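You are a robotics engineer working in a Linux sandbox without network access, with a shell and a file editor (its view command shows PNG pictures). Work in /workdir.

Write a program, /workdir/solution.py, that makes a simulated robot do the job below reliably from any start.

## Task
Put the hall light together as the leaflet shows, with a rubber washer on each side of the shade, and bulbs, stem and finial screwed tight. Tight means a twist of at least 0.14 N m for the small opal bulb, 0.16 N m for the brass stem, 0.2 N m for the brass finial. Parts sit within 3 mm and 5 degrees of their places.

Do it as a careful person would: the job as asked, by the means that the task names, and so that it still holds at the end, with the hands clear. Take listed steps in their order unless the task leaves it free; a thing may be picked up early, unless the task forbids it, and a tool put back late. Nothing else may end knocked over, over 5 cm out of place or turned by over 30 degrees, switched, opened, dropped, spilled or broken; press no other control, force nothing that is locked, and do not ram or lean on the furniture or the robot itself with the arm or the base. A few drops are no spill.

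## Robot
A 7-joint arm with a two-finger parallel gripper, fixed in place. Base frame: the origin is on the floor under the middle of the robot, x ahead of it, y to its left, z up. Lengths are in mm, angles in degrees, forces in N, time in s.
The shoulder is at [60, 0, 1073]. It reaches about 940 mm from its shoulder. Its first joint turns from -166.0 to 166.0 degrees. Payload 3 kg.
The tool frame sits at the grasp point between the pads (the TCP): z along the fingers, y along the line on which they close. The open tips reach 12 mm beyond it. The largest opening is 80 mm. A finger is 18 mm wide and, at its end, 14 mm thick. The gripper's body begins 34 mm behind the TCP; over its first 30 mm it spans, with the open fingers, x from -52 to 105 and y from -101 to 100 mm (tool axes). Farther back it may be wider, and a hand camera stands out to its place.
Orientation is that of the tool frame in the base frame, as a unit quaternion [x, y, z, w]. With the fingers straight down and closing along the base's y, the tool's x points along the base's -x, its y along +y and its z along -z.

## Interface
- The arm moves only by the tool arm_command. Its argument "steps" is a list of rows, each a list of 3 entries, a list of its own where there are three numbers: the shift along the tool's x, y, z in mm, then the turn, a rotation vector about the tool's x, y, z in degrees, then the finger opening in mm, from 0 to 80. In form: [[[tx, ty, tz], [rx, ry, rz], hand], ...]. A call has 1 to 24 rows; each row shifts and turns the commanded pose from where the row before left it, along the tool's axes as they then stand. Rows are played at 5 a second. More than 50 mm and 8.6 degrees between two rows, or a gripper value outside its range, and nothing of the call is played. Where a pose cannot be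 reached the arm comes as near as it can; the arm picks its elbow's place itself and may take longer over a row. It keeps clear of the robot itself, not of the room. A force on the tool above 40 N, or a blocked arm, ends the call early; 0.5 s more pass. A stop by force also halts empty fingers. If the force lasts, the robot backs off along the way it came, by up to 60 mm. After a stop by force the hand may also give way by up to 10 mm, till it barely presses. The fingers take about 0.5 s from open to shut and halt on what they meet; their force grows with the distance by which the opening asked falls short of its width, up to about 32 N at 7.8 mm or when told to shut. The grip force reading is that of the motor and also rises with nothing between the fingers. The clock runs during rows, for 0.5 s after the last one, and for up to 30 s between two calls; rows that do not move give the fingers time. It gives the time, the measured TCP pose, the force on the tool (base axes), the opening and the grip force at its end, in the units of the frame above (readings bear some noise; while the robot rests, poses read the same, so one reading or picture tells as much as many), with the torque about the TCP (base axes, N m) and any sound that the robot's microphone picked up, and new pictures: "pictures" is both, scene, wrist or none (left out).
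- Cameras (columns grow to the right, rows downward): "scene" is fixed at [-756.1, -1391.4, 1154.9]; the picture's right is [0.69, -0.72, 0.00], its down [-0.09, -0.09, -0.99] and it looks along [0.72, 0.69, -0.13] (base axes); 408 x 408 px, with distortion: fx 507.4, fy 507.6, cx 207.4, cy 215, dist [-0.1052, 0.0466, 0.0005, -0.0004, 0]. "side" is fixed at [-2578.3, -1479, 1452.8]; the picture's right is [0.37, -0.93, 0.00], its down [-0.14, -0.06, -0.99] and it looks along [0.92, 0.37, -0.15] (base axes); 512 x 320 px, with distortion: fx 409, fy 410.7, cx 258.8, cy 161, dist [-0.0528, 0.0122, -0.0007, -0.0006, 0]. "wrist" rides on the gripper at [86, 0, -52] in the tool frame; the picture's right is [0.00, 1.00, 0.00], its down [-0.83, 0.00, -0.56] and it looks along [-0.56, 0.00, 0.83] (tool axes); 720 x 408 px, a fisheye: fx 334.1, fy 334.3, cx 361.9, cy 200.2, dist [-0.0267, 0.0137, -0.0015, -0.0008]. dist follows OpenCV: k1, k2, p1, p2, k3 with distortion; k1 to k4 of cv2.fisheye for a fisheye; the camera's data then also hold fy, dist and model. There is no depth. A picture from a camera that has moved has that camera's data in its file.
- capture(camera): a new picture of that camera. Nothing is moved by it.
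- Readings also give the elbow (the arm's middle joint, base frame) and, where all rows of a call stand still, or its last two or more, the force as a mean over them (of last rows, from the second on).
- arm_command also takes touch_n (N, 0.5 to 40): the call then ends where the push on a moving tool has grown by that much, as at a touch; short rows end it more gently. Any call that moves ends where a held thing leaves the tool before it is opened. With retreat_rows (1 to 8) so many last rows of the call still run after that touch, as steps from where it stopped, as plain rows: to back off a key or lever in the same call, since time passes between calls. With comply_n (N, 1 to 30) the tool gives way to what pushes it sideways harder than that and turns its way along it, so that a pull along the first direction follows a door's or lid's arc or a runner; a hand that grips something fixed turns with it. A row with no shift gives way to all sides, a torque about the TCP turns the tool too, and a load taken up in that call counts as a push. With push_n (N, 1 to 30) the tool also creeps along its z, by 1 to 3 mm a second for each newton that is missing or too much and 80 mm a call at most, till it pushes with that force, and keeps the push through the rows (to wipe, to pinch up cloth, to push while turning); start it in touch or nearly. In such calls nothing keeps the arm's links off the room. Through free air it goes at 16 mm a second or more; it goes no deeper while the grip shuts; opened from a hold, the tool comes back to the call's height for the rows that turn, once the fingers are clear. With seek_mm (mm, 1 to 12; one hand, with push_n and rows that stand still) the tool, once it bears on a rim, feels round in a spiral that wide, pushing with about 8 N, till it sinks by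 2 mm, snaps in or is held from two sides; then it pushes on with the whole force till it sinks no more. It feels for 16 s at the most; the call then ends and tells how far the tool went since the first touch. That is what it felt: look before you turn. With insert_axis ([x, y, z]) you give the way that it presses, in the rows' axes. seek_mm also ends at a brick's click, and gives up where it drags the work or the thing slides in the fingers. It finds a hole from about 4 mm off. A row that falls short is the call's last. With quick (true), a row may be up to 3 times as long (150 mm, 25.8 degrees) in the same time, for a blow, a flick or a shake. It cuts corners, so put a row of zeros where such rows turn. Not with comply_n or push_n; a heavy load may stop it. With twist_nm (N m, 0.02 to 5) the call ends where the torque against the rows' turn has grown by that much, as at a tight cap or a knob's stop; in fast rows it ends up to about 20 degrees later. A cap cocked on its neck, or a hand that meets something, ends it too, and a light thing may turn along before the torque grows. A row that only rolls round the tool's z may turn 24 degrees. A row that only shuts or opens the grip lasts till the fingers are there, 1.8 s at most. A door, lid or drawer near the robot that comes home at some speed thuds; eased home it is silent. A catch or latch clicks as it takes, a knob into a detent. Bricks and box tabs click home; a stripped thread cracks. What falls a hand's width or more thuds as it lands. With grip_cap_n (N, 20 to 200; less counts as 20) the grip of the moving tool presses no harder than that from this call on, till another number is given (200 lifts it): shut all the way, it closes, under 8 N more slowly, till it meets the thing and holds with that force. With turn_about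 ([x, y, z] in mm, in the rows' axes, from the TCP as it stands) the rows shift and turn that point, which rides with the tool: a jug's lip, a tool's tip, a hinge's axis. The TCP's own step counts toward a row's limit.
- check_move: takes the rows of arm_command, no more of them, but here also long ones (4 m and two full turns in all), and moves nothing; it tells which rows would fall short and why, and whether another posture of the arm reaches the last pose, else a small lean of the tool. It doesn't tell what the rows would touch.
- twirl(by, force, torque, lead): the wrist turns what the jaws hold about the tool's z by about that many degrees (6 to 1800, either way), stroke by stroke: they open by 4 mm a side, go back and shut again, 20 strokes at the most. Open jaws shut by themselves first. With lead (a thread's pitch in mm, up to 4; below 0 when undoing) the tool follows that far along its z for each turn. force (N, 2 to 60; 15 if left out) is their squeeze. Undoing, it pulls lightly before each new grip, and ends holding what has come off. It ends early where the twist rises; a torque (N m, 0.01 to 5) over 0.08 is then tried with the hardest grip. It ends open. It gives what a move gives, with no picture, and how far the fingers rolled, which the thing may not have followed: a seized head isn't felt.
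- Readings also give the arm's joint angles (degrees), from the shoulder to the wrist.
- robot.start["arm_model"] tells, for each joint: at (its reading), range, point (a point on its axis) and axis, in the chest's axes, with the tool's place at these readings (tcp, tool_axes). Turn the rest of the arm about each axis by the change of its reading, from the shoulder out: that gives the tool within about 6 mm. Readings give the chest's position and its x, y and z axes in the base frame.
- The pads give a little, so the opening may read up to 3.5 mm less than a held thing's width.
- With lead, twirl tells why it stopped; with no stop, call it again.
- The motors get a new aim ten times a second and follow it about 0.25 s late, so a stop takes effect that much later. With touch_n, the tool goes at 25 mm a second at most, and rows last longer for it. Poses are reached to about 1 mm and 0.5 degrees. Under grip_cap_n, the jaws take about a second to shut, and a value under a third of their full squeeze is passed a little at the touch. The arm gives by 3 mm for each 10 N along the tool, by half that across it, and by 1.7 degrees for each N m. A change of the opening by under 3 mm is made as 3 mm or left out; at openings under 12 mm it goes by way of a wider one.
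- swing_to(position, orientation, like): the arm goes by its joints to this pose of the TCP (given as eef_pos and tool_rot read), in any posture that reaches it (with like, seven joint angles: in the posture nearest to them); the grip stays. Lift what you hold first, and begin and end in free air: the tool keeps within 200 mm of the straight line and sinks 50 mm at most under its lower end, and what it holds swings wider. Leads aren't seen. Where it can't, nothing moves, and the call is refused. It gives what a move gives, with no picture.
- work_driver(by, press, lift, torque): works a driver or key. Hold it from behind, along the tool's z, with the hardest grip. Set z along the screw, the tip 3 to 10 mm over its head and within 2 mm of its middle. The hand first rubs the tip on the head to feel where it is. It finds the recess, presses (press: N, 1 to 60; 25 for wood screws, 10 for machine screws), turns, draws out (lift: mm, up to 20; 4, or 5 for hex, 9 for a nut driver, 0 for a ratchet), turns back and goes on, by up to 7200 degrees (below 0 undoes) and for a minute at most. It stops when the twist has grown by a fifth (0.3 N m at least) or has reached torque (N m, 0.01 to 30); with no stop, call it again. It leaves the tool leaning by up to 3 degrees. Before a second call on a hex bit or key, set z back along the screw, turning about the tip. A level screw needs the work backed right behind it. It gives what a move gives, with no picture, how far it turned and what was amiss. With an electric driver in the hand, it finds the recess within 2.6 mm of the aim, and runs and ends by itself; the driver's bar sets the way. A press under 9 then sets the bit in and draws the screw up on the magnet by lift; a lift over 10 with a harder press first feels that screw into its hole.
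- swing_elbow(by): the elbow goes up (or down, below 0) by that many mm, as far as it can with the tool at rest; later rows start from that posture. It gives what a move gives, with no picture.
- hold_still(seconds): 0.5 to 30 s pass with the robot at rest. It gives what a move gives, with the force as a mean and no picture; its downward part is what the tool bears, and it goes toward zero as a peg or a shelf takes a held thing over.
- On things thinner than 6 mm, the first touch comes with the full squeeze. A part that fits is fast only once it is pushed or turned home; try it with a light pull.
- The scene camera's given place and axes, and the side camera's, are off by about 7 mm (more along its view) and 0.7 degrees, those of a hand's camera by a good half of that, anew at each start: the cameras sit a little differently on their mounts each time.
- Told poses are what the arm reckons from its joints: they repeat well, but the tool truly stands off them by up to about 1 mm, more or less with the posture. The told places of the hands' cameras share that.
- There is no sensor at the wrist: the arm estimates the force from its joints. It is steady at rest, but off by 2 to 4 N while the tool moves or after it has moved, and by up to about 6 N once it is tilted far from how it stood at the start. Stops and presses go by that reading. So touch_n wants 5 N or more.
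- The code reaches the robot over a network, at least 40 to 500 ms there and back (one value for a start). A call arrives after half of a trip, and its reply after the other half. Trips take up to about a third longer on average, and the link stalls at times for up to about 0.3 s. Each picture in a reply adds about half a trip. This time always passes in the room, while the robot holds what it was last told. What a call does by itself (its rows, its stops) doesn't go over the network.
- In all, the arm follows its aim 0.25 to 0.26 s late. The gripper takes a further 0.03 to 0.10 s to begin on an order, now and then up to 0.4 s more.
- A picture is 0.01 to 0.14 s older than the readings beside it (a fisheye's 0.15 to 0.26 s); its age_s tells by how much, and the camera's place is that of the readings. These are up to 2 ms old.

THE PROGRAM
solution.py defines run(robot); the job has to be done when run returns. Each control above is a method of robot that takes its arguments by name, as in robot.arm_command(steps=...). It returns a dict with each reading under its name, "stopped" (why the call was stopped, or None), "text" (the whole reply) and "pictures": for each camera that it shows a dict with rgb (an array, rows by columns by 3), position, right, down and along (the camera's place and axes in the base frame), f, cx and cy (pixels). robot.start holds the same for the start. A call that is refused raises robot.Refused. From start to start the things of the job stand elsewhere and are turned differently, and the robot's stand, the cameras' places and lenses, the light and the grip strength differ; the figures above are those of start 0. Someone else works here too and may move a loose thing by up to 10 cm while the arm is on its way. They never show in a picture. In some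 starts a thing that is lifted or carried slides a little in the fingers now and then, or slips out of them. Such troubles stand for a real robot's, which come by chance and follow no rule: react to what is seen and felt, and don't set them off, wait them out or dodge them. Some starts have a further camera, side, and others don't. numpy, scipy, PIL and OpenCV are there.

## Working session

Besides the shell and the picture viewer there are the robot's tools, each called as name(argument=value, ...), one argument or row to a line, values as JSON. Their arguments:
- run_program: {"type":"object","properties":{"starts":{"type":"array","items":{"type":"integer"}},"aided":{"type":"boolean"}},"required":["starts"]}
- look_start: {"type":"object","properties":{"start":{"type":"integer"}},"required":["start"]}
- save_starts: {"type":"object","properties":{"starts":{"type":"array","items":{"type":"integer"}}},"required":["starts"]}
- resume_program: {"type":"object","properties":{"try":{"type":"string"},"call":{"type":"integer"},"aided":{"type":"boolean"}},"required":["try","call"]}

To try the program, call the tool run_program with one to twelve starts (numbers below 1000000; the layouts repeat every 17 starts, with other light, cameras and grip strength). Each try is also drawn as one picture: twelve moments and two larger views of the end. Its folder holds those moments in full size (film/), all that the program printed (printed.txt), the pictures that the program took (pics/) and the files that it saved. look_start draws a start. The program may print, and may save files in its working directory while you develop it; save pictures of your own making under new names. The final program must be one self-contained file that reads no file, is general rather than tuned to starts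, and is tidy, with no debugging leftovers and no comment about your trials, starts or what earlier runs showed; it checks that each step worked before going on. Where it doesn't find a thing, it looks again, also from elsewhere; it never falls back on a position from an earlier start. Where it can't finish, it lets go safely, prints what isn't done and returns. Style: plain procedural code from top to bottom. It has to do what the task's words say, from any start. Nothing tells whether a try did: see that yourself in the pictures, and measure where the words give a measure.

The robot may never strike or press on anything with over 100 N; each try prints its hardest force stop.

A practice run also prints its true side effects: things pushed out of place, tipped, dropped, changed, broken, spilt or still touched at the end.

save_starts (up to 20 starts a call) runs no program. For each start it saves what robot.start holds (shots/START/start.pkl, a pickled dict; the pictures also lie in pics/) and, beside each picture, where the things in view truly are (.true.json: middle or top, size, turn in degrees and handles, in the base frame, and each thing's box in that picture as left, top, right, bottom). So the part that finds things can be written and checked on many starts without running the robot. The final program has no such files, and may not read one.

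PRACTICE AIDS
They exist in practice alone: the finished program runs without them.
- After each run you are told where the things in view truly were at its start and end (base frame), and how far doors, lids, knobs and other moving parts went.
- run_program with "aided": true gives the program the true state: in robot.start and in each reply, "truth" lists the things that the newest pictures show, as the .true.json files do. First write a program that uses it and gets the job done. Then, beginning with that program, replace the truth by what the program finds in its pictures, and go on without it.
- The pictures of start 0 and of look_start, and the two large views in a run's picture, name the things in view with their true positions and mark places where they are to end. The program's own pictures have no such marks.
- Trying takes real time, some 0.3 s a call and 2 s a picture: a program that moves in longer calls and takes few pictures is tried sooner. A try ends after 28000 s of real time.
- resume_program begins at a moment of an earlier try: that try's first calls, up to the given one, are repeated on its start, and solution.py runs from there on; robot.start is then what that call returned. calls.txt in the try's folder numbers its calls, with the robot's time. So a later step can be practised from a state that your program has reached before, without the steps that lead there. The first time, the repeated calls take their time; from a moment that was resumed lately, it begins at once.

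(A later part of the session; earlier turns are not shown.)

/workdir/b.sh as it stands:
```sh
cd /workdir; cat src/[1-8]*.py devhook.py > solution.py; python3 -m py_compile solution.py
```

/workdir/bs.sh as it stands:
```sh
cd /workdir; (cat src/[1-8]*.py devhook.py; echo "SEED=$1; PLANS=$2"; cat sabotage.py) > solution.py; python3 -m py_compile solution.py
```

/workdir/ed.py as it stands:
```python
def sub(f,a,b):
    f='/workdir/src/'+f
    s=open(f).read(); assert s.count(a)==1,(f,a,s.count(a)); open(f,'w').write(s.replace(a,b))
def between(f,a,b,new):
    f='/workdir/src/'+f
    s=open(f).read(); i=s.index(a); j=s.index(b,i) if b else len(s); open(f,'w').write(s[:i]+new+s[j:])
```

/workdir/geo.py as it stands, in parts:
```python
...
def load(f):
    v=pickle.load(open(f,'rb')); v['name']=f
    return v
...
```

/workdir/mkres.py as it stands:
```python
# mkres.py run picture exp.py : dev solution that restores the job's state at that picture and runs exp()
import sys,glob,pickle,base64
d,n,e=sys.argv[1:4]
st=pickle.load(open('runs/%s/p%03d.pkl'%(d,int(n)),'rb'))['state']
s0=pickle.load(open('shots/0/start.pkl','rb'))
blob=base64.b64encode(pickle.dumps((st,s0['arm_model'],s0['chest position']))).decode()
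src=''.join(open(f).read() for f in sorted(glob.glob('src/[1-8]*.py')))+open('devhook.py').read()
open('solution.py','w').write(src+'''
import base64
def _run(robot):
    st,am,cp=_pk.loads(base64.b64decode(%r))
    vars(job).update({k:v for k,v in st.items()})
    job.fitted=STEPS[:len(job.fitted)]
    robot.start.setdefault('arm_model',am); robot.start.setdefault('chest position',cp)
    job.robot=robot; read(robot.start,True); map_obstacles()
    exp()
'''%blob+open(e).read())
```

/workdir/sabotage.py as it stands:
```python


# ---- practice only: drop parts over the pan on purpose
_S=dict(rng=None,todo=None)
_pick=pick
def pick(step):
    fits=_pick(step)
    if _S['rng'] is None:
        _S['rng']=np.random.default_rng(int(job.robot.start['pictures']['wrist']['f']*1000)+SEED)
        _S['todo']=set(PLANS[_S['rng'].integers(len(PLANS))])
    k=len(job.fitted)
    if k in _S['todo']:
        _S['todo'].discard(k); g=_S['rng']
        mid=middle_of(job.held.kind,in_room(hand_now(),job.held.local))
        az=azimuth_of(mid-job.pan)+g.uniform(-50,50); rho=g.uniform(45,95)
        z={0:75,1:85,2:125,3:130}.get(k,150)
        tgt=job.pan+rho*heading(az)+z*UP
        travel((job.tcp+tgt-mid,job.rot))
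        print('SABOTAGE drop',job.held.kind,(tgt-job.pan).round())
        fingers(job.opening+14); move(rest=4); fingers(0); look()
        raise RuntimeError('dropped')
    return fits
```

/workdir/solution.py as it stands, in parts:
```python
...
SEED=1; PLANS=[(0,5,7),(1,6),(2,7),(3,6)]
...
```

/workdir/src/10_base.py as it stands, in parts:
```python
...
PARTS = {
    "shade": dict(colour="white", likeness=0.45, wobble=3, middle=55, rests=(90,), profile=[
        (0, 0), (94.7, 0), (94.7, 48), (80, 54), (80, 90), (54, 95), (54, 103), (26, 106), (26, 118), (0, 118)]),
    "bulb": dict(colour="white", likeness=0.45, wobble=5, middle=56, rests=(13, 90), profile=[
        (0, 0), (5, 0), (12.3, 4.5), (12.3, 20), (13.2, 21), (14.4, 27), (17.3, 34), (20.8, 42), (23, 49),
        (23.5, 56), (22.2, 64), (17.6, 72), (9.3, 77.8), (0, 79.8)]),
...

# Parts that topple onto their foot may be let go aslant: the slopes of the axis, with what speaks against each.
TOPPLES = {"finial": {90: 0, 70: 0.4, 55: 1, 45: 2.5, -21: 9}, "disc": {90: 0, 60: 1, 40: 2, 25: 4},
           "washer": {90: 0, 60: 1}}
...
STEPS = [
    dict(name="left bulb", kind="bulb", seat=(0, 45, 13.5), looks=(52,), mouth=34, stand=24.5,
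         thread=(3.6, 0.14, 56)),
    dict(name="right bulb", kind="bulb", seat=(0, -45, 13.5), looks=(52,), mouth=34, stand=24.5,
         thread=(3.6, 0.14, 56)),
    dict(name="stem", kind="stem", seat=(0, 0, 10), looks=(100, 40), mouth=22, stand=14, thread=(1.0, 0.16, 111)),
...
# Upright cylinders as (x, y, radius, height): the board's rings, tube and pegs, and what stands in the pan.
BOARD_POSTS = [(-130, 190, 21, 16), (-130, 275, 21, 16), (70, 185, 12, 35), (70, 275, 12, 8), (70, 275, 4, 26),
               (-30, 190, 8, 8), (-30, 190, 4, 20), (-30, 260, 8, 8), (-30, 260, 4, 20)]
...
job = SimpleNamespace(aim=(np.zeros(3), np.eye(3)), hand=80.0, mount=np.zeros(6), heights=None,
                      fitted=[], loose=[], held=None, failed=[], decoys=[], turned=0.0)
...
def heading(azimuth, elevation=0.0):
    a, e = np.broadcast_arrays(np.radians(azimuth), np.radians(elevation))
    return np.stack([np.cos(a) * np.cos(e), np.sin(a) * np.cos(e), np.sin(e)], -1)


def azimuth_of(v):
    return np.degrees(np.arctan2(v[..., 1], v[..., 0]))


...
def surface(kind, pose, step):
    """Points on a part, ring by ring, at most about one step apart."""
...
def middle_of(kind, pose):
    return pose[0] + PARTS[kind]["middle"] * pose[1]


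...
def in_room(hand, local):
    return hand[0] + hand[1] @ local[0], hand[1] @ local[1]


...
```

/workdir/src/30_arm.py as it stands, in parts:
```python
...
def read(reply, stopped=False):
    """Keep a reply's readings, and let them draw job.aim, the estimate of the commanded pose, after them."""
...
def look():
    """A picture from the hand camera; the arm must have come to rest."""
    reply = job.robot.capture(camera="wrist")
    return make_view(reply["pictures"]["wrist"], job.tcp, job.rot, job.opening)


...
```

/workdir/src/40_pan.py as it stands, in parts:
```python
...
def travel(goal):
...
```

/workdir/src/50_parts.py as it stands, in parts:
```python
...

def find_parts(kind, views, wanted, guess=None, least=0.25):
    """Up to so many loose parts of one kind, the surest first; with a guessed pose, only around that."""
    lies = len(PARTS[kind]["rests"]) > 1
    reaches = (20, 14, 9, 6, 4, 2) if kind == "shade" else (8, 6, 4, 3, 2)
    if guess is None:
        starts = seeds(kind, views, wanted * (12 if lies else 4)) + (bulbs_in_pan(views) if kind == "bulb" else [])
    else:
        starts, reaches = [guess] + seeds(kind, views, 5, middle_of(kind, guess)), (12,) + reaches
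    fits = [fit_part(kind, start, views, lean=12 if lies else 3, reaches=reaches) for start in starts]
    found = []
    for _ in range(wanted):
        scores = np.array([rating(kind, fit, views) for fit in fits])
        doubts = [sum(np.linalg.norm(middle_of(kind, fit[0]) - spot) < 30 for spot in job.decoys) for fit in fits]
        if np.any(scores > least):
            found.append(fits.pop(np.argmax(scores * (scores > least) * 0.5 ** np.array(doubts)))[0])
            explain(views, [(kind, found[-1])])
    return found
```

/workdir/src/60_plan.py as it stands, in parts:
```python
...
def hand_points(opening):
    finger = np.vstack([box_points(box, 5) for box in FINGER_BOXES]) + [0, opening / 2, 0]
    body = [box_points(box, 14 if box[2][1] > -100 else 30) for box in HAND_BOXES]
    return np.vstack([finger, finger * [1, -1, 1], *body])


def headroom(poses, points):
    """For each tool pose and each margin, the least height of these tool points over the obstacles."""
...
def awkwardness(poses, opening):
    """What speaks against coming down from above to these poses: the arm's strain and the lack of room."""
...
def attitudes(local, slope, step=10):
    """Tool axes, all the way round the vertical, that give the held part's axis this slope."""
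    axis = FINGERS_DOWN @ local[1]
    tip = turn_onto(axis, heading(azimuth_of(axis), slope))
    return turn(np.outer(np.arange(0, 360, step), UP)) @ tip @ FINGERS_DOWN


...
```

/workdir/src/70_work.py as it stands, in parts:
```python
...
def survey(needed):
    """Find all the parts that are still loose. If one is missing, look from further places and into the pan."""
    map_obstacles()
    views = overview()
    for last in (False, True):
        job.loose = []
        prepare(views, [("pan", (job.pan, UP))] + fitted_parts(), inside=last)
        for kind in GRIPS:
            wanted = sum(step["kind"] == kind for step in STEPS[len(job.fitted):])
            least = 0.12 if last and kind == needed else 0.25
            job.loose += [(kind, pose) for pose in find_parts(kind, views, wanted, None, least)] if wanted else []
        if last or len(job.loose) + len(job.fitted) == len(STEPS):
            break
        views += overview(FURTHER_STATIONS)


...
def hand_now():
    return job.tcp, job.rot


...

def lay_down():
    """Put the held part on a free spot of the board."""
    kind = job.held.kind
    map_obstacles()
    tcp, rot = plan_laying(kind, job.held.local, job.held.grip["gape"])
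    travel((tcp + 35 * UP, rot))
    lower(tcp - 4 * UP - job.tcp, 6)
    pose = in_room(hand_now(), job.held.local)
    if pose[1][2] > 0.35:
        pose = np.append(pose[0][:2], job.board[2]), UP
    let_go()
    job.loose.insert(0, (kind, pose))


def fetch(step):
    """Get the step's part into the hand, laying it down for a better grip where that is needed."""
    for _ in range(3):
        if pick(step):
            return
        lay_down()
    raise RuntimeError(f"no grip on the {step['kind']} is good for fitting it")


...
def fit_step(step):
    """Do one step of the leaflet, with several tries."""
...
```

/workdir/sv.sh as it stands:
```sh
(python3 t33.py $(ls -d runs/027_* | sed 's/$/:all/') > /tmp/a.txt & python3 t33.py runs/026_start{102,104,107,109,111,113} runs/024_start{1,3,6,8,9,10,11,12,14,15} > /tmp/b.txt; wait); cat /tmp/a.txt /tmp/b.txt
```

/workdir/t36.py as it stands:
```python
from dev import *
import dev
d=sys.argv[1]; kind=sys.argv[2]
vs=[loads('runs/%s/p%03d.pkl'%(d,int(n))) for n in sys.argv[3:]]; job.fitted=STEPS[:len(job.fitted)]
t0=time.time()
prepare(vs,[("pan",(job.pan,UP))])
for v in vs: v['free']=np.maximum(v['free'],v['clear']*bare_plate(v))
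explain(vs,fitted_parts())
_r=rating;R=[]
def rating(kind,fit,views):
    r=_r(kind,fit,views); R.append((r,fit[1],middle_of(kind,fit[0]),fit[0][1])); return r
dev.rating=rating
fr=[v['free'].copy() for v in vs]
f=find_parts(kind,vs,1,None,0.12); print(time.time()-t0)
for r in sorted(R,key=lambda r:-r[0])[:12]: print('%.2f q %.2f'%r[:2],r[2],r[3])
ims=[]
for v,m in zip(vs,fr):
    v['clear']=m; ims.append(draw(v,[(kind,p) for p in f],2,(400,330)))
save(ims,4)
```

```bash
cd /workdir && python3 - <<'E'
from ed import *
sub('10_base.py','''BOARD_POSTS = [(-130, 190, 21, 16), (-130, 275, 21, 16), (70, 185, 12, 35), (70, 275, 12, 8), (70, 275, 4, 26),''',
'''TUBE = (70, 185, 12, 35)
BOARD_POSTS = [(-130, 190, 21, 16), (-130, 275, 21, 16), TUBE, (70, 275, 12, 8), (70, 275, 4, 26),''')
sub('70_work.py','''def fetch(step):''','''def turn_over():
    """Sweep the held disc's lower edge over the board's tube, so that it swivels in the fingers till its dome is up."""
    held, (a, b, _, top) = job.held, TUBE
    middle = middle_of(held.kind, held.local)
    rots = attitudes(held.local, -25)
    ways = heading(azimuth_of(rots @ held.local[1]))
    over = job.board + job.board_axes @ [a, b, top + 12] - rots @ middle
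    sweep = [list(zip(over + along * ways, rots)) for along in (38, 0, -30)]
    best = np.argmin(sum(awkwardness(poses, job.opening) for poses in sweep))
    travel(sweep[0][best])
    move(sweep[-1][best], mm=4, touch_n=25)
    axis = heading(azimuth_of(ways[best]), 60) @ job.rot
    held.local = middle - PARTS[held.kind]["middle"] * axis, axis


def fetch(step):''')
sub('70_work.py','''            return
        lay_down()
''','''            return
        if job.held.kind == "disc" and in_room(hand_now(), job.held.local)[1][2] < -0.3:
            turn_over()
        lay_down()
''')
sub('50_parts.py','''def find_parts(kind, views, wanted, guess=None, least=0.25):
    """Up to so many loose parts of one kind, the surest first; with a guessed pose, only around that."""
    lies = len(PARTS[kind]["rests"]) > 1
''','''def find_parts(kind, views, wanted, guess=None, thorough=False):
    """Up to so many loose parts of one kind, the surest first; with a guessed pose, only around that."""
    lies, (count, least) = len(PARTS[kind]["rests"]) > 1, (48, 0.12) if thorough else (12, 0.25)
''')
sub('50_parts.py','''wanted * (12 if lies else 4))''','''wanted * count if lies else 4)''')
sub('70_work.py','''            least = 0.12 if last and kind == needed else 0.25
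            job.loose += [(kind, pose) for pose in find_parts(kind, views, wanted, None, least)] if wanted else []
''','''            if wanted:
                job.loose += [(kind, pose) for pose in find_parts(kind, views, wanted, None, last and kind == needed)]
''')
E
sed -i 's/None,0.12)/None,True)/' t36.py; python3 t36.py 031_start302 washer 213 215 217 219 221 | head -4;  python3 t36.py 031_start302 washer $(grep -A42 "=== step upper" runs/031_start302/log.txt | grep -o "^#[0-9]* picture" | tr -dc '0-9\n' | head -10) | head -4
cat > e1.py <<'E'
_to=turn_over
def turn_over():
    _to(); look()
_mv=move
def move(*p,**k):
    if k.get('touch_n')==25:
        a=job.aim[0]; look()
        for s in (.25,.4,.55,.7,1):
            _mv((a+s*(p[0][0]-a),p[0][1]),rest=2,**k); look()
        return True
    return _mv(*p,**k)
def exp():
    fit_step(STEPS[6])
E
python3 mkres.py 031_start307 228 e1.py
```

```text
2.046083927154541
0.45 q 0.66 [615.41 457.67 763.01] [ 0.75 -0.32  0.58]
0.22 q 0.63 [ 431.19 -107.24  771.76] [0.95 0.07 0.29]
0.18 q 0.41 [772.93 861.17 767.02] [-0.03  0.75  0.66]
3.5568923950195312
0.54 q 0.75 [615.34 457.43 763.68] [ 0.74 -0.33  0.59]
0.53 q 0.73 [615.25 457.59 763.53] [ 0.75 -0.28  0.6 ]
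0.19 q 0.42 [621.69 861.52 766.03] [0.02 0.75 0.66]
```

resume_program(
  try="031_start307",
  call=228,
  aided=true,
)

```text
start 307: the program ran to its end; ended at 849 s after 48 calls; force stops 0; side effects: none; picture: runs/032_start307/film.png
truly, at the start (base frame, mm): rubber shade washer middle [560.0, 410.0, 762.0], turned -90.0 degrees; stepped glass shade middle [511.0, -47.0, 811.0], turned 150.0 degrees; rubber shade washer middle [560.0, 480.0, 762.0], turned -90.0 degrees; brass trim disc middle [660.0, 495.0, 765.0], turned -90.0 degrees; small opal bulb middle [404.0, 322.0, 771.0], turned -175.0 degrees; small opal bulb middle [510.0, 622.0, 772.0], turned -58.0 degrees; brass stem middle [400.0, 385.0, 758.0], turned 162.0 degrees; brass finial middle [662.0, 596.0, 768.0], turned -161.0 degrees; hall light board middle [560.0, 220.0, 763.0], turned -90.0 degrees; hall light pan middle [590.0, 220.0, 769.0], turned -90.0 degrees
truly, at the end (base frame, mm): stepped glass shade middle [590.0, 220.0, 819.0], turned 150.0 degrees; brass trim disc middle [590.0, 220.0, 887.0], turned -36.0 degrees; small opal bulb middle [590.0, 265.0, 804.0], turned -70.0 degrees; brass stem middle [590.0, 220.0, 833.0], turned -96.0 degrees; brass finial middle [662.0, 596.0, 768.0], turned -161.0 degrees; hall light pan middle [590.0, 220.0, 769.0], turned -90.0 degrees; hall light board middle [560.0, 220.0, 763.0], turned -90.0 degrees; hall light leaflet middle [881.0, 141.0, 873.0], turned -90.0 degrees
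```

```bash
cd /workdir && sed 's/ J \[[^]]*\]//;s/  */ /g' runs/032_start307/log.txt | cut -c1-170 | sed -n 5,62p; python3 - <<'E'
import pickle,cv2,numpy as np,glob
fs=sorted(glob.glob('runs/032_start307/p*.pkl'))[3:9]
ims=[cv2.resize(pickle.load(open(f,'rb'))['rgb'][150:,180:540],None,fx=1.2,fy=1.2) for f in fs]
cv2.imwrite('v/a.png',np.vstack([np.hstack(ims[:3]),np.hstack(ims[3:])])[...,::-1])
E
```

```text
#4 picture 
 find_parts disc [520. 369. 761.5] t1 ERR [ 1. -1. 4.5] t-179
 plan_grasp [519. 374.7 767.2] tilt 35 grip (3.5, 55) fits False
#5 766s arm_c 17 h 55.0 [519.5, 374.4, 812.7] tilt 35 F [-0.7, -1.7, 3.7] op 55.0 
#6 picture 
#7 770s arm_c 17 8 h 55.0 [519.0, 374.8, 768.2] tilt 35 F [-2.2, -1.7, 3.7] op 55.0 
 lower False 
#8 772s arm_c 2 h 0.0 [519.0, 374.8, 768.2] tilt 35 F [-2.1, -1.7, 3.7] op 42.8 
 pick local mid [-0.5 0. 10.8] ax [-32.7 0. 47.1] disc [520. 369.1 757.1] t180 ERR [ 1. -0.9 0.1] t-0
#9 778s arm_c 23 h 0.0 [691.9, 398.0, 807.2] tilt 30 F [-2.5, -2.6, -0.5] op 39.8 
#10 picture disc [697, 397, 792] y-56 t111
#11 780s arm_c 7 25 h 0.0 [677.5, 401.0, 809.2] tilt 30 F [3.6, -3.3, -0.1] op 39.8 
#12 picture disc [683, 400, 793] y-62 t107
#13 782s arm_c 5 25 h 0.0 [667.4, 402.5, 808.4] tilt 30 F [6.0, -3.4, 0.4] op 39.8 
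#14 picture disc [677, 401, 793] y-117 t83
#15 784s arm_c 5 25 h 0.0 [655.8, 404.8, 808.8] tilt 30 F [3.2, -5.9, 2.7] op 39.8 
#16 picture disc [670, 402, 797] y-160 t44
#17 786s arm_c 5 25 h 0.0 [644.6, 407.2, 807.5] tilt 30 F [2.0, -3.8, 3.1] op 39.8 
#18 picture washer [589, 220, 880] y-32 t0; disc [660, 405, 799] y-165 t24
#19 788s arm_c 8 25 h 0.0 [623.7, 411.0, 806.4] tilt 30 F [-0.8, -3.1, -0.2] op 39.8 
#20 picture disc [639, 408, 798] y-166 t17
#21 picture 
#22 800s arm_c 24 h 0.0 [536.5, 544.3, 809.4] tilt 30 F [-1.5, -0.5, -0.6] op 39.8 
#23 800s arm_c 1 h 0.0 [536.5, 544.3, 809.5] tilt 30 F [-1.5, -0.5, -0.7] op 39.8 
#24 804s arm_c 14 6 h 0.0 [537.5, 544.9, 771.0] tilt 31 F [-2.3, -1.0, 2.9] op 39.8 
 lower False foot [-55.1 329.5 7.3]
#25 805s arm_c 2 h 55.0 [537.5, 544.8, 770.1] tilt 30 F [-1.4, -0.2, 1.1] op 54.7 
#26 806s arm_c 3 h 55.0 [537.1, 544.8, 815.7] tilt 30 F [-0.6, 0.4, -2.3] op 54.7 
#27 808s arm_c 2 h 55.0 [537.5, 544.4, 885.4] tilt 30 F [-1.8, 0.1, -0.8] op 54.7 
#28 810s swing h [537.5, 544.5, 885.6] tilt 30 F [-0.7, 1.1, -2.4] op 54.7 
#29 812s arm_c 9 h 80.0 [533.5, 551.3, 825.0] tilt 0 F [0.5, -0.8, -0.3] op 79.7 
#30 picture disc [530, 557, 757] y-37 t0
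#31 817s arm_c 20 h 80.0 [539.0, 549.0, 825.4] tilt 0 F [0.4, -1.1, -0.3] op 79.7 
#32 picture 
 find_parts disc [530.8 556.4 757.3] t1 ERR [ 0.8 -0.6 0.3] t1
 plan_grasp [530.8 556.4 765.1] tilt 0 grip (3.5, 55) fits True
#33 821s arm_c 6 h 55.0 [531.3, 556.8, 809.6] tilt 0 F [0.5, -1.9, 0.9] op 54.7 
#34 picture 
#35 825s arm_c 16 8 h 55.0 [530.0, 556.4, 764.7] tilt 0 F [-0.2, -1.2, 0.7] op 54.7 
 lower False 
#36 826s arm_c 2 h 0.0 [530.0, 556.2, 764.6] tilt 0 F [-0.3, -1.3, 0.7] op 42.6 
 pick local mid [-0.8 0. 9.5] ax [ 0.1 -0. -57.3] disc [530.8 556.2 757.1] t0 ERR [ 0.8 -0.8 0.1] t0
#37 831s arm_c 16 h 0.0 [589.8, 218.0, 933.3] tilt 0 F [-0.6, -0.6, -0.2] op 42.6 
#38 picture disc [590, 218, 926] y-36 t0
 sight_held slide 0.8 ax [ 1.8 -2.2 -57.2] q 0.69
 follow_held local mid [-0.8 0. 9.5] ax [ 0.1 -0. -57.3] disc [590.6 218. 925.8] t0 ERR [ 0.6 0. -0.2] t0
 fit_pan [590.3 219.3 751.6] yaw -0.2 q 0.73
#39 833s arm_c 6 6 h 0.0 [589.4, 219.2, 920.2] tilt 0 F [-0.2, -1.1, 1.4] op 42.6 
 lower False foot [ -0. -0. 155.6]
#40 836s arm_c 12 6 h 0.0 [589.7, 219.5, 894.2] tilt 0 F [-0.8, -1.9, 2.2] op 42.6 ['stopped in row 12: the force on the tool changed by as much as was asked; the command
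 lower True foot [ 0.3 0.3 129.6]
#41 837s arm_c 2 h 55.0 [589.7, 219.5, 894.2] tilt 0 F [-0.6, -1.3, 1.7] op 54.6 
#42 838s arm_c 3 h 55.0 [589.3, 219.7, 939.5] tilt 0 F [-0.4, -1.5, 0.1] op 54.6 
#43 839s arm_c 2 h 55.0 [589.6, 219.2, 1009.4] tilt 0 F [-1.4, -1.5, -1.4] op 54.6 
#44 842s swing h [589.8, 219.5, 1009.6] tilt 0 F [0.1, -1.1, -0.9] op 54.6 
#45 844s arm_c 6 h 80.0 [593.8, 219.5, 954.8] tilt 0 F [-0.5, -1.5, 1.4] op 79.7 
#46 picture disc [590, 220, 887] y-36 t0
#47 849s arm_c 20 h 80.0 [588.2, 222.5, 954.9] tilt 0 F [-0.9, -2.3, 0.6] op 79.7 
```

View /workdir/v/a.png

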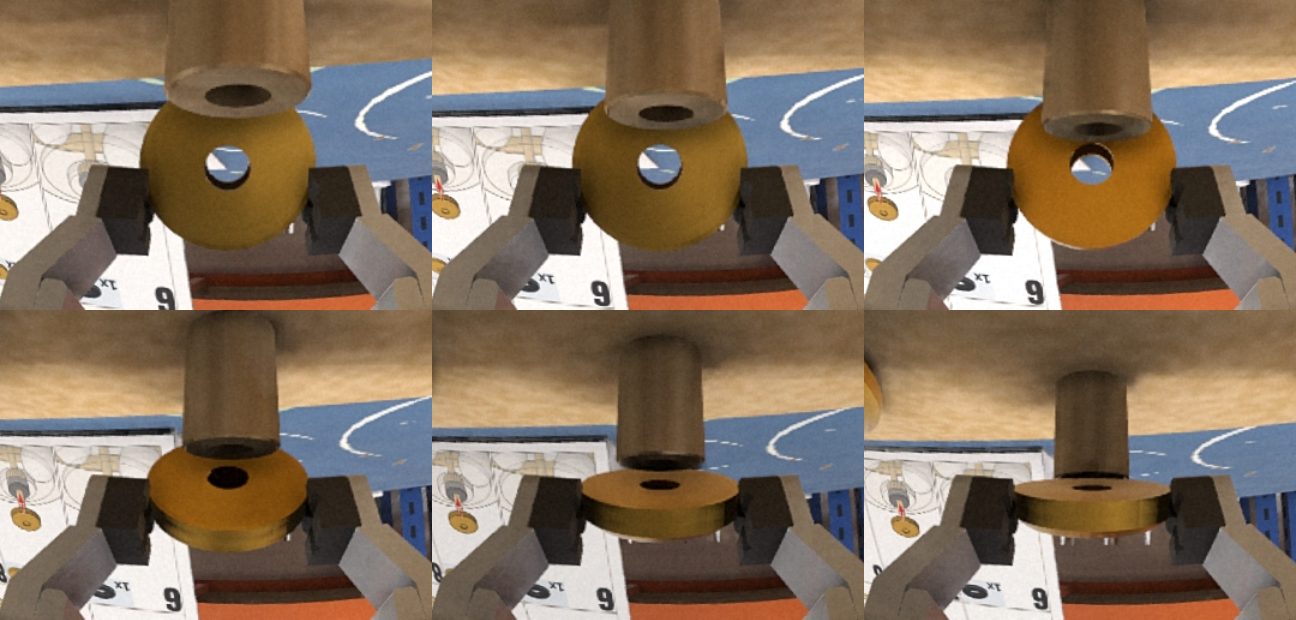

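```bash
cd /workdir && python3 - <<'E'
from ed import *
sub('10_base.py','''TOPPLES = {"finial": {90: 0, 70: 0.4, 55: 1, 45: 2.5, -21: 9}, "disc": {90: 0, 60: 1, 40: 2, 25: 4},''','''TOPPLES = {"finial": {90: 0, 70: 0.4, 55: 1, 45: 2.5, -21: 9}, "disc": {90: 0, 60: 1, 40: 2, -25: 9},''')
sub('10_base.py','''# Parts that topple onto their foot may be let go aslant: the slopes of the axis, with what speaks against each.''','''# Parts that topple to rest may be let go aslant: the slopes of the axis, with what speaks against each.''')
s=open('sabotage.py').read()
s=s.replace("int(job.robot.start['pictures']['wrist']['f']*1000)+SEED","int(job.robot.start['pictures']['wrist']['rgb'].astype(np.int64).sum())+SEED")
s=s.replace("rho=g.uniform(45,95)","rho=g.uniform(45,100 if k<4 else 150)").replace("z={0:75,1:85,2:125,3:130}.get(k,150)","z={0:75,1:85,2:80,3:100}.get(k,150)")
s=s.replace("""        travel((job.tcp+tgt-mid,job.rot))
""","""        pts=np.vstack([hand_points(job.opening+14),surface(job.held.kind,job.held.local,8).reshape(-1,3)])
        tgt[2]+=max(0,12-headroom([(job.tcp+tgt-mid,job.rot)],pts)[0,-1])
        travel((job.tcp+tgt-mid,job.rot))
""")
open('sabotage.py','w').write(s)
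E
sh bs.sh 1 "[(0,5,7),(2,6),(2,5,7),(3,6,7),(3,5,6)]"; bash sv.sh | cut -c1-150 | grep -E "OFF|MISS|Error" | grep -v "201 [0-9]* 5 . *s fi" | head; cat /tmp/a.txt /tmp/b.txt | grep -o "di [0-9.]*.*" | sed 's/fi [0-9.]*//' | grep "(0.[3-9]" | head; awk '{print $4}' /tmp/b.txt | tr '\n' ' '
```

```text
027_start200 1 5 9s sh 0.78 bu 0.90 bu 0.82 (0.19) st 0.74 (0.29) di 0.73 (0.24) fi 0.75 wa 0.69 wa 0.30 OFF593 [ 432. -107.  770.]
024_start12 0 5 9s sh 0.83 bu 0.81 bu 0.79 OFF7 [571. 680. 766.] (0.20) st 0.74 di 0.78 (0.23) fi 0.79 wa 0.70 wa 0.68
di 0.73 (0.21)  wa 0.69 wa 0.64 (0.39)
di 0.78 (0.31)  wa 0.74 wa 0.70
di 0.81 (0.25)  wa 0.75 wa 0.73 (0.36)
di 0.79 (0.20)  wa 0.76 wa 0.75 (0.36)
9s 9s 9s 9s 9s 9s 9s 9s 9s 9s 9s 9s 9s 9s 9s 9s 
```

run_program(
  starts=[309,310,311,312,313,314,315,316],
  aided=true,
)

```text
start 309: the program ran to its end; ended at 666 s after 232 calls; force stops 0; side effects: hl bulb0 on the floor; picture: runs/033_start309/film.png
truly, at the start (base frame, mm): rubber shade washer middle [560.0, 410.0, 762.0], turned -90.0 degrees; stepped glass shade middle [521.0, -87.0, 811.0], turned -155.0 degrees; rubber shade washer middle [560.0, 480.0, 762.0], turned -90.0 degrees; brass trim disc middle [660.0, 495.0, 765.0], turned -90.0 degrees; small opal bulb middle [383.0, 406.0, 769.0], turned -150.0 degrees; small opal bulb middle [513.0, 582.0, 772.0], turned 43.0 degrees; brass stem middle [644.0, 372.0, 764.0], turned -88.0 degrees; brass finial middle [536.0, 675.0, 751.0], turned -170.0 degrees; hall light board middle [560.0, 220.0, 763.0], turned -90.0 degrees; hall light pan middle [590.0, 220.0, 769.0], turned -90.0 degrees
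truly, at the end (base frame, mm): rubber shade washer middle [560.0, 410.0, 762.0], turned -90.0 degrees; stepped glass shade middle [521.0, -87.0, 811.0], turned -155.0 degrees; rubber shade washer middle [560.0, 480.0, 762.0], turned -90.0 degrees; brass trim disc middle [660.0, 495.0, 765.0], turned -90.0 degrees; small opal bulb middle [273.0, 61.0, 20.0], turned -36.0 degrees; small opal bulb middle [590.0, 265.0, 804.0], turned -67.0 degrees; brass stem middle [644.0, 372.0, 764.0], turned -88.0 degrees; brass finial middle [536.0, 675.0, 751.0], turned -170.0 degrees; hall light pan middle [590.0, 220.0, 769.0], turned -90.0 degrees; hall light board middle [560.0, 220.0, 763.0], turned -90.0 degrees; hall light leaflet middle [858.0, 195.0, 873.0], turned -91.0 degrees
truly, parts that move: white move-in carton left bottom flap turns from 90 (shut) to 0 (open) degrees: 0 at the start, 0 to 0 on the way, 0 at the end; white move-in carton left wall turns from 90 (shut) to 0 (open) degrees: 2 at the start, 2 to 2 on the way, 2 at the end; white move-in carton left top flap turns from 90 (shut) to 0 (open) degrees: 0 at the start, 0 to 0 on the way, 0 at the end
#59 right bulb: the arm was stopped on its way (stopped in row 4: the held thing left the tool; the commanded pose is now the measured one)
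#122 right bulb: the bulb is nowhere to be seen
#170 right bulb: the bulb is nowhere to be seen
#229 right bulb: the bulb is nowhere to be seen
#229 Stopped: the right bulb could not be fitted. Not done: right bulb, stem, lower washer, shade, upper washer, trim disc, finial.

start 310: the program ran to its end; ended at 1301 s after 443 calls; force stops 0; side effects: none; picture: runs/033_start310/film.png
truly, at the start (base frame, mm): rubber shade washer middle [510.0, 410.0, 762.0], turned -90.0 degrees; stepped glass shade middle [518.0, -67.0, 811.0], turned -56.0 degrees; rubber shade washer middle [510.0, 480.0, 762.0], turned -90.0 degrees; brass trim disc middle [610.0, 495.0, 765.0], turned -90.0 degrees; small opal bulb middle [370.0, 340.0, 772.0], turned 113.0 degrees; small opal bulb middle [478.0, 578.0, 772.0], turned 87.0 degrees; brass stem middle [441.0, 384.0, 764.0], turned 165.0 degrees; brass finial middle [564.0, 551.0, 768.0], turned -109.0 degrees
truly, at the end (base frame, mm): rubber shade washer middle [608.0, 258.0, 760.0], turned -132.0 degrees; stepped glass shade middle [541.0, 218.0, 819.0], turned -58.0 degrees; rubber shade washer middle [542.0, 219.0, 872.0], turned -23.0 degrees; brass trim disc middle [610.0, 495.0, 765.0], turned -90.0 degrees; small opal bulb middle [541.0, 174.0, 804.0], turned -35.0 degrees; small opal bulb middle [540.0, 264.0, 804.0], turned 53.0 degrees; brass stem middle [541.0, 219.0, 833.0], turned -45.0 degrees; brass finial middle [564.0, 551.0, 768.0], turned -109.0 degrees; hall light pan middle [541.0, 219.0, 769.0], turned -89.0 degrees; hall light board middle [510.0, 220.0, 763.0], turned -90.0 degrees
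truly, parts that move: white move-in carton left wall turns from 90 (shut) to 0 (open) degrees: 2 at the start, 2 to 2 on the way, 2 at the end; white move-in carton front top flap turns from 90 (shut) to 0 (open) degrees: 0 at the start, 0 to 0 on the way, 0 at the end; white move-in carton left top flap turns from 90 (shut) to 0 (open) degrees: 0 at the start, 0 to 0 on the way, 0 at the end
#157 SABOTAGE drop washer [ 10.  71. 139.]
#161 lower washer: dropped
#198 lower washer: there is no way to grip the washer where it is
#253 shade: the arm was stopped on its way (stopped in row 4: the held thing left the tool; the commanded pose is now the measured one)
#328 upper washer: there is no way to grip the washer where it is
#358 upper washer: the arm falls short of a pose
#389 upper washer: there is no way to grip the washer where it is
#440 upper washer: the washer is nowhere to be seen
#440 Stopped: the upper washer could not be fitted. Not done: upper washer, trim disc, finial.

start 311: the program ran to its end; ended at 1256 s after 352 calls; force stops 0; side effects: none; picture: runs/033_start311/film.png
truly, at the start (base frame, mm): rubber shade washer middle [510.0, 460.0, 762.0], turned -90.0 degrees; stepped glass shade middle [559.0, 19.0, 811.0], turned -112.0 degrees; rubber shade washer middle [510.0, 530.0, 762.0], turned -90.0 degrees; brass trim disc middle [610.0, 545.0, 765.0], turned -90.0 degrees; small opal bulb middle [343.0, 397.0, 770.0], turned -176.0 degrees; small opal bulb middle [550.0, 733.0, 759.0], turned -162.0 degrees; brass stem middle [353.0, 322.0, 761.0], turned -174.0 degrees; brass finial middle [503.0, 588.0, 768.0], turned -109.0 degrees; hall light board middle [510.0, 270.0, 763.0], turned -90.0 degrees;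 hall light pan middle [540.0, 270.0, 769.0], turned -90.0 degrees
truly, at the end (base frame, mm): rubber shade washer middle [540.0, 270.0, 880.0], turned -8.0 degrees; stepped glass shade middle [539.0, 271.0, 819.0], turned -117.0 degrees; rubber shade washer middle [540.0, 270.0, 872.0], turned -124.0 degrees; brass trim disc middle [539.0, 270.0, 887.0], turned 135.0 degrees; small opal bulb middle [540.0, 225.0, 804.0], turned -27.0 degrees; small opal bulb middle [540.0, 315.0, 804.0], turned -77.0 degrees; brass stem middle [540.0, 270.0, 833.0], turned -34.0 degrees; brass finial middle [540.0, 270.0, 909.0], turned 109.0 degrees; hall light pan middle [540.0, 270.0, 769.0], turned -90.0 degrees; hall light board middle [510.0, 270.0, 763.0], turned -90.0 degrees; hall light leaflet middle [830.0, 210.0, 873.0], turned -80.0 degrees
#105 SABOTAGE drop stem [-47.  16. 117.]
#109 stem: dropped
#233 SABOTAGE drop washer [-94.  72. 150.]
#237 upper washer: dropped
#303 SABOTAGE drop finial [ 12.  63. 156.]
#307 finial: dropped
#351 finial: done

start 312: the program ran to its end; ended at 1002 s after 366 calls; force stops 0; side effects: none; picture: runs/033_start312/film.png
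truly, at the start (base frame, mm): rubber shade washer middle [610.0, 410.0, 762.0], turned -90.0 degrees; stepped glass shade middle [621.0, -73.0, 811.0], turned 143.0 degrees; rubber shade washer middle [610.0, 480.0, 762.0], turned -90.0 degrees; brass trim disc middle [710.0, 495.0, 765.0], turned -90.0 degrees; small opal bulb middle [459.0, 257.0, 771.0], turned 166.0 degrees; small opal bulb middle [675.0, 623.0, 772.0], turned -103.0 degrees; brass stem middle [542.0, 424.0, 764.0], turned 66.0 degrees; brass finial middle [616.0, 526.0, 768.0], turned -170.0 degrees; hall light board middle [610.0, 220.0, 763.0], turned -90.0 degrees; hall light pan middle [640.0, 220.0, 769.0], turned -90.0 degrees
truly, at the end (base frame, mm): rubber shade washer middle [598.0, 260.0, 861.0], turned -94.0 degrees; stepped glass shade middle [641.0, 220.0, 819.0], turned 144.0 degrees; brass trim disc middle [710.0, 495.0, 765.0], turned -90.0 degrees; small opal bulb middle [640.0, 265.0, 804.0], turned -79.0 degrees; small opal bulb middle [641.0, 175.0, 804.0], turned -67.0 degrees; brass stem middle [641.0, 220.0, 833.0], turned -54.0 degrees; brass finial middle [616.0, 526.0, 768.0], turned -170.0 degrees; hall light leaflet middle [898.0, 153.0, 873.0], turned -90.0 degrees; hall light pan middle [641.0, 220.0, 769.0], turned -90.0 degrees; hall light board middle [610.0, 220.0, 763.0], turned -90.0 degrees; orange crew t-shirt middle [941.0, -261.0, 786.0], its own corners (two of the hem, then the upper outer ends) [[984.0, -163.0, 742.0], [965.0, -195.0, 741.0], [901.0, -165.0, 771.0], [915.0, -166.0, 744.0]], the middle of its top edge [920.0, -320.0, 819.0], 12% lying open
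#104 SABOTAGE drop stem [ 11.  58. 120.]
#108 stem: dropped
#239 SABOTAGE drop washer [-44.  41. 150.]
#243 upper washer: dropped
#285 upper washer: the washer is nowhere to be seen
#324 upper washer: the washer is nowhere to be seen
#363 upper washer: the washer is nowhere to be seen
#363 Stopped: the upper washer could not be fitted. Not done: upper washer, trim disc, finial.

start 313: the program ran to its end; ended at 681 s after 216 calls; force stops 0; side effects: none; picture: runs/033_start313/film.png
truly, at the start (base frame, mm): rubber shade washer middle [248.0, 544.0, 765.0], turned -44.0 degrees; stepped glass shade middle [614.0, 156.0, 811.0], turned -135.0 degrees; rubber shade washer middle [198.0, 594.0, 762.0], turned -45.0 degrees; brass trim disc middle [258.0, 675.0, 765.0], turned -45.0 degrees; small opal bulb middle [128.0, 436.0, 772.0], turned 172.0 degrees; small opal bulb middle [162.0, 656.0, 772.0], turned 91.0 degrees; brass stem middle [308.0, 556.0, 767.0], turned -63.0 degrees; brass finial middle [100.0, 627.0, 768.0], turned 122.0 degrees; hall light pan middle [403.0, 431.0, 769.0], turned -45.0 degrees; hall light board middle [382.0, 410.0, 763.0], turned -45.0 degrees; hall light leaflet middle [621.0, 650.0, 873.0], turned -47.0 degrees
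truly, at the end (base frame, mm): rubber shade washer middle [248.0, 545.0, 762.0], turned -46.0 degrees; stepped glass shade middle [614.0, 156.0, 811.0], turned -135.0 degrees; rubber shade washer middle [198.0, 594.0, 762.0], turned -45.0 degrees; brass trim disc middle [258.0, 675.0, 765.0], turned -45.0 degrees; small opal bulb middle [435.0, 399.0, 804.0], turned -50.0 degrees; small opal bulb middle [371.0, 463.0, 804.0], turned -20.0 degrees; brass stem middle [349.0, 495.0, 776.0], turned -65.0 degrees; brass finial middle [100.0, 627.0, 768.0], turned 122.0 degrees; hall light pan middle [403.0, 431.0, 769.0], turned -45.0 degrees; hall light board middle [382.0, 410.0, 763.0], turned -45.0 degrees; hall light leaflet middle [621.0, 650.0, 873.0], turned -47.0 degrees
#61 right bulb: the arm was stopped on its way (stopped in row 4: the held thing left the tool; the commanded pose is now the measured one)
#114 SABOTAGE drop stem [-30.  86.  90.]
#118 stem: dropped
#149 stem: there is no way to grip the stem where it is
#180 stem: there is no way to grip the stem where it is
#213 stem: there is no way to grip the stem where it is
#213 Stopped: the stem could not be fitted. Not done: stem, lower washer, shade, upper washer, trim disc, finial.

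start 314: the program ran to its end; ended at 1195 s after 352 calls; force stops 0; side effects: none; picture: runs/033_start314/film.png
truly, at the start (base frame, mm): rubber shade washer middle [510.0, 560.0, 762.0], turned -90.0 degrees; stepped glass shade middle [519.0, 52.0, 811.0], turned -81.0 degrees; rubber shade washer middle [510.0, 630.0, 762.0], turned -90.0 degrees; brass trim disc middle [610.0, 645.0, 765.0], turned -90.0 degrees; small opal bulb middle [410.0, 560.0, 792.0], turned -90.0 degrees; small opal bulb middle [406.0, 707.0, 773.0], turned 46.0 degrees; brass stem middle [575.0, 572.0, 764.0], turned 108.0 degrees; brass finial middle [467.0, 709.0, 768.0], turned -26.0 degrees
truly, at the end (base frame, mm): rubber shade washer middle [539.0, 371.0, 872.0], turned -30.0 degrees; stepped glass shade middle [539.0, 371.0, 819.0], turned -80.0 degrees; rubber shade washer middle [539.0, 370.0, 880.0], turned 159.0 degrees; brass trim disc middle [540.0, 370.0, 887.0], turned -101.0 degrees; small opal bulb middle [540.0, 325.0, 804.0], turned -88.0 degrees; small opal bulb middle [538.0, 415.0, 804.0], turned -9.0 degrees; brass stem middle [539.0, 370.0, 833.0], turned -105.0 degrees; brass finial middle [539.0, 370.0, 909.0], turned -165.0 degrees; hall light pan middle [539.0, 370.0, 769.0], turned -89.0 degrees; hall light board middle [510.0, 370.0, 763.0], turned -90.0 degrees; hall light leaflet middle [824.0, 402.0, 873.0], turned -83.0 degrees
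#83 SABOTAGE drop stem [72. 35. 92.]
#87 stem: dropped
#202 SABOTAGE drop washer [-18.  44. 169.]
#206 upper washer: dropped
#290 SABOTAGE drop finial [-47.  50. 152.]
#294 finial: dropped
#351 finial: done

start 315: the program ran to its end; ended at 596 s after 203 calls; force stops 0; side effects: none; picture: runs/033_start315/film.png
truly, at the start (base frame, mm): rubber shade washer middle [610.0, 510.0, 762.0], turned -90.0 degrees; stepped glass shade middle [623.0, -35.0, 811.0], turned -78.0 degrees; rubber shade washer middle [610.0, 580.0, 762.0], turned -90.0 degrees; brass trim disc middle [710.0, 595.0, 765.0], turned -90.0 degrees; small opal bulb middle [469.0, 423.0, 772.0], turned -24.0 degrees; small opal bulb middle [474.0, 671.0, 772.0], turned 140.0 degrees; brass stem middle [555.0, 515.0, 764.0], turned -179.0 degrees; brass finial middle [549.0, 589.0, 768.0], turned -151.0 degrees; hall light board middle [610.0, 320.0, 763.0], turned -90.0 degrees; hall light pan middle [640.0, 320.0, 769.0], turned -90.0 degrees
truly, at the end (base frame, mm): rubber shade washer middle [610.0, 510.0, 762.0], turned -90.0 degrees; stepped glass shade middle [623.0, -35.0, 811.0], turned -78.0 degrees; rubber shade washer middle [610.0, 580.0, 762.0], turned -90.0 degrees; brass trim disc middle [710.0, 595.0, 765.0], turned -90.0 degrees; small opal bulb middle [640.0, 275.0, 804.0], turned -77.0 degrees; small opal bulb middle [641.0, 365.0, 804.0], turned 121.0 degrees; brass stem middle [717.0, 318.0, 776.0], turned -170.0 degrees; brass finial middle [549.0, 589.0, 768.0], turned -151.0 degrees; hall light pan middle [640.0, 320.0, 769.0], turned -91.0 degrees; hall light board middle [610.0, 320.0, 763.0], turned -90.0 degrees; hall light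 leaflet middle [947.0, 330.0, 873.0], turned -96.0 degrees
#89 SABOTAGE drop stem [ 36.  61. 121.]
#93 stem: dropped
#128 stem: there is no way to grip the stem where it is
#164 stem: there is no way to grip the stem where it is
#200 stem: there is no way to grip the stem where it is
#200 Stopped: the stem could not be fitted. Not done: stem, lower washer, shade, upper washer, trim disc, finial.

start 316: the program ran to its end; ended at 868 s after 308 calls; force stops 0; side effects: hl stem on the floor; picture: runs/033_start316/film.png
truly, at the start (base frame, mm): rubber shade washer middle [510.0, 510.0, 762.0], turned -90.0 degrees; stepped glass shade middle [570.0, 40.0, 811.0], turned -109.0 degrees; rubber shade washer middle [510.0, 580.0, 762.0], turned -90.0 degrees; brass trim disc middle [610.0, 595.0, 765.0], turned -90.0 degrees; small opal bulb middle [382.0, 457.0, 773.0], turned 50.0 degrees; small opal bulb middle [412.0, 646.0, 772.0], turned -89.0 degrees; brass stem middle [371.0, 355.0, 763.0], turned -166.0 degrees; brass finial middle [593.0, 651.0, 768.0], turned -151.0 degrees; hall light board middle [510.0, 320.0, 763.0], turned -90.0 degrees; hall light pan middle [540.0, 320.0, 769.0], turned -90.0 degrees
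truly, at the end (base frame, mm): rubber shade washer middle [510.0, 510.0, 762.0], turned -90.0 degrees; stepped glass shade middle [570.0, 40.0, 811.0], turned -109.0 degrees; rubber shade washer middle [510.0, 580.0, 762.0], turned -90.0 degrees; brass trim disc middle [610.0, 595.0, 765.0], turned -90.0 degrees; small opal bulb middle [539.0, 275.0, 804.0], turned -6.0 degrees; small opal bulb middle [539.0, 365.0, 804.0], turned 112.0 degrees; brass stem middle [125.0, 259.0, 31.0], turned -36.0 degrees; brass finial middle [593.0, 651.0, 768.0], turned -151.0 degrees; hall light pan middle [539.0, 320.0, 769.0], turned -90.0 degrees; hall light board middle [510.0, 320.0, 763.0], turned -90.0 degrees
#35 SABOTAGE drop bulb [-67.  -1.  75.]
#39 left bulb: dropped
#151 stem: the arm was stopped on its way (stopped in row 5: the held thing left the tool; the commanded pose is now the measured one)
#201 stem: the stem is nowhere to be seen
#252 stem: the stem is nowhere to be seen
#305 stem: the stem is nowhere to be seen
#305 Stopped: the stem could not be fitted. Not done: stem, lower washer, shade, upper washer, trim disc, finial.
```

```bash
cd /workdir && ls && wc -l src/*.py && sh b.sh && ls runs | tail -30
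```

```text
__pycache__
b.sh
bs.sh
cal4.npy
dev.py
devhook.py
e1.py
ed.py
fit0.py
fit1.py
found.pkl
geo.py
kin.py
last.sh
lg.sh
lib0.py
m.py
mkres.py
mont.py
pics
runs
sabotage.py
shots
solution.py
solution_dev.bak
src
src_old1
src_old2
src_old3
src_old4
start0
sv.sh
t1.py
t10.py
t11.py
t12.py
t13.py
t14.py
t15.py
t16.py
t17.py
t18.py
t19.py
t2.py
t20.py
t21.py
t22.py
t23.py
t24.py
t25.py
t26.py
t27.py
t28.py
t29.py
t3.py
t30.py
t31.py
t32.py
t33.py
t34.py
t35.py
t36.py
t37.py
t38.py
t39.py
t4.py
t40.py
t41.py
t42.py
t43.py
t5.py
t6.py
t7.py
t8.py
t9.py
truth.py
v
x.py
  192 src/10_base.py
  200 src/20_vision.py
  139 src/30_arm.py
  196 src/40_pan.py
  166 src/50_parts.py
  209 src/60_plan.py
  363 src/70_work.py
 1465 total
029_start200
030_start200
030_start201
030_start208
030_start209
030_start211
030_start212
030_start213
030_start214
030_start215
030_start216
030_start217
030_start218
031_start301
031_start302
031_start303
031_start304
031_start305
031_start306
031_start307
031_start308
032_start307
033_start309
033_start310
033_start311
033_start312
033_start313
033_start314
033_start315
033_start316
```

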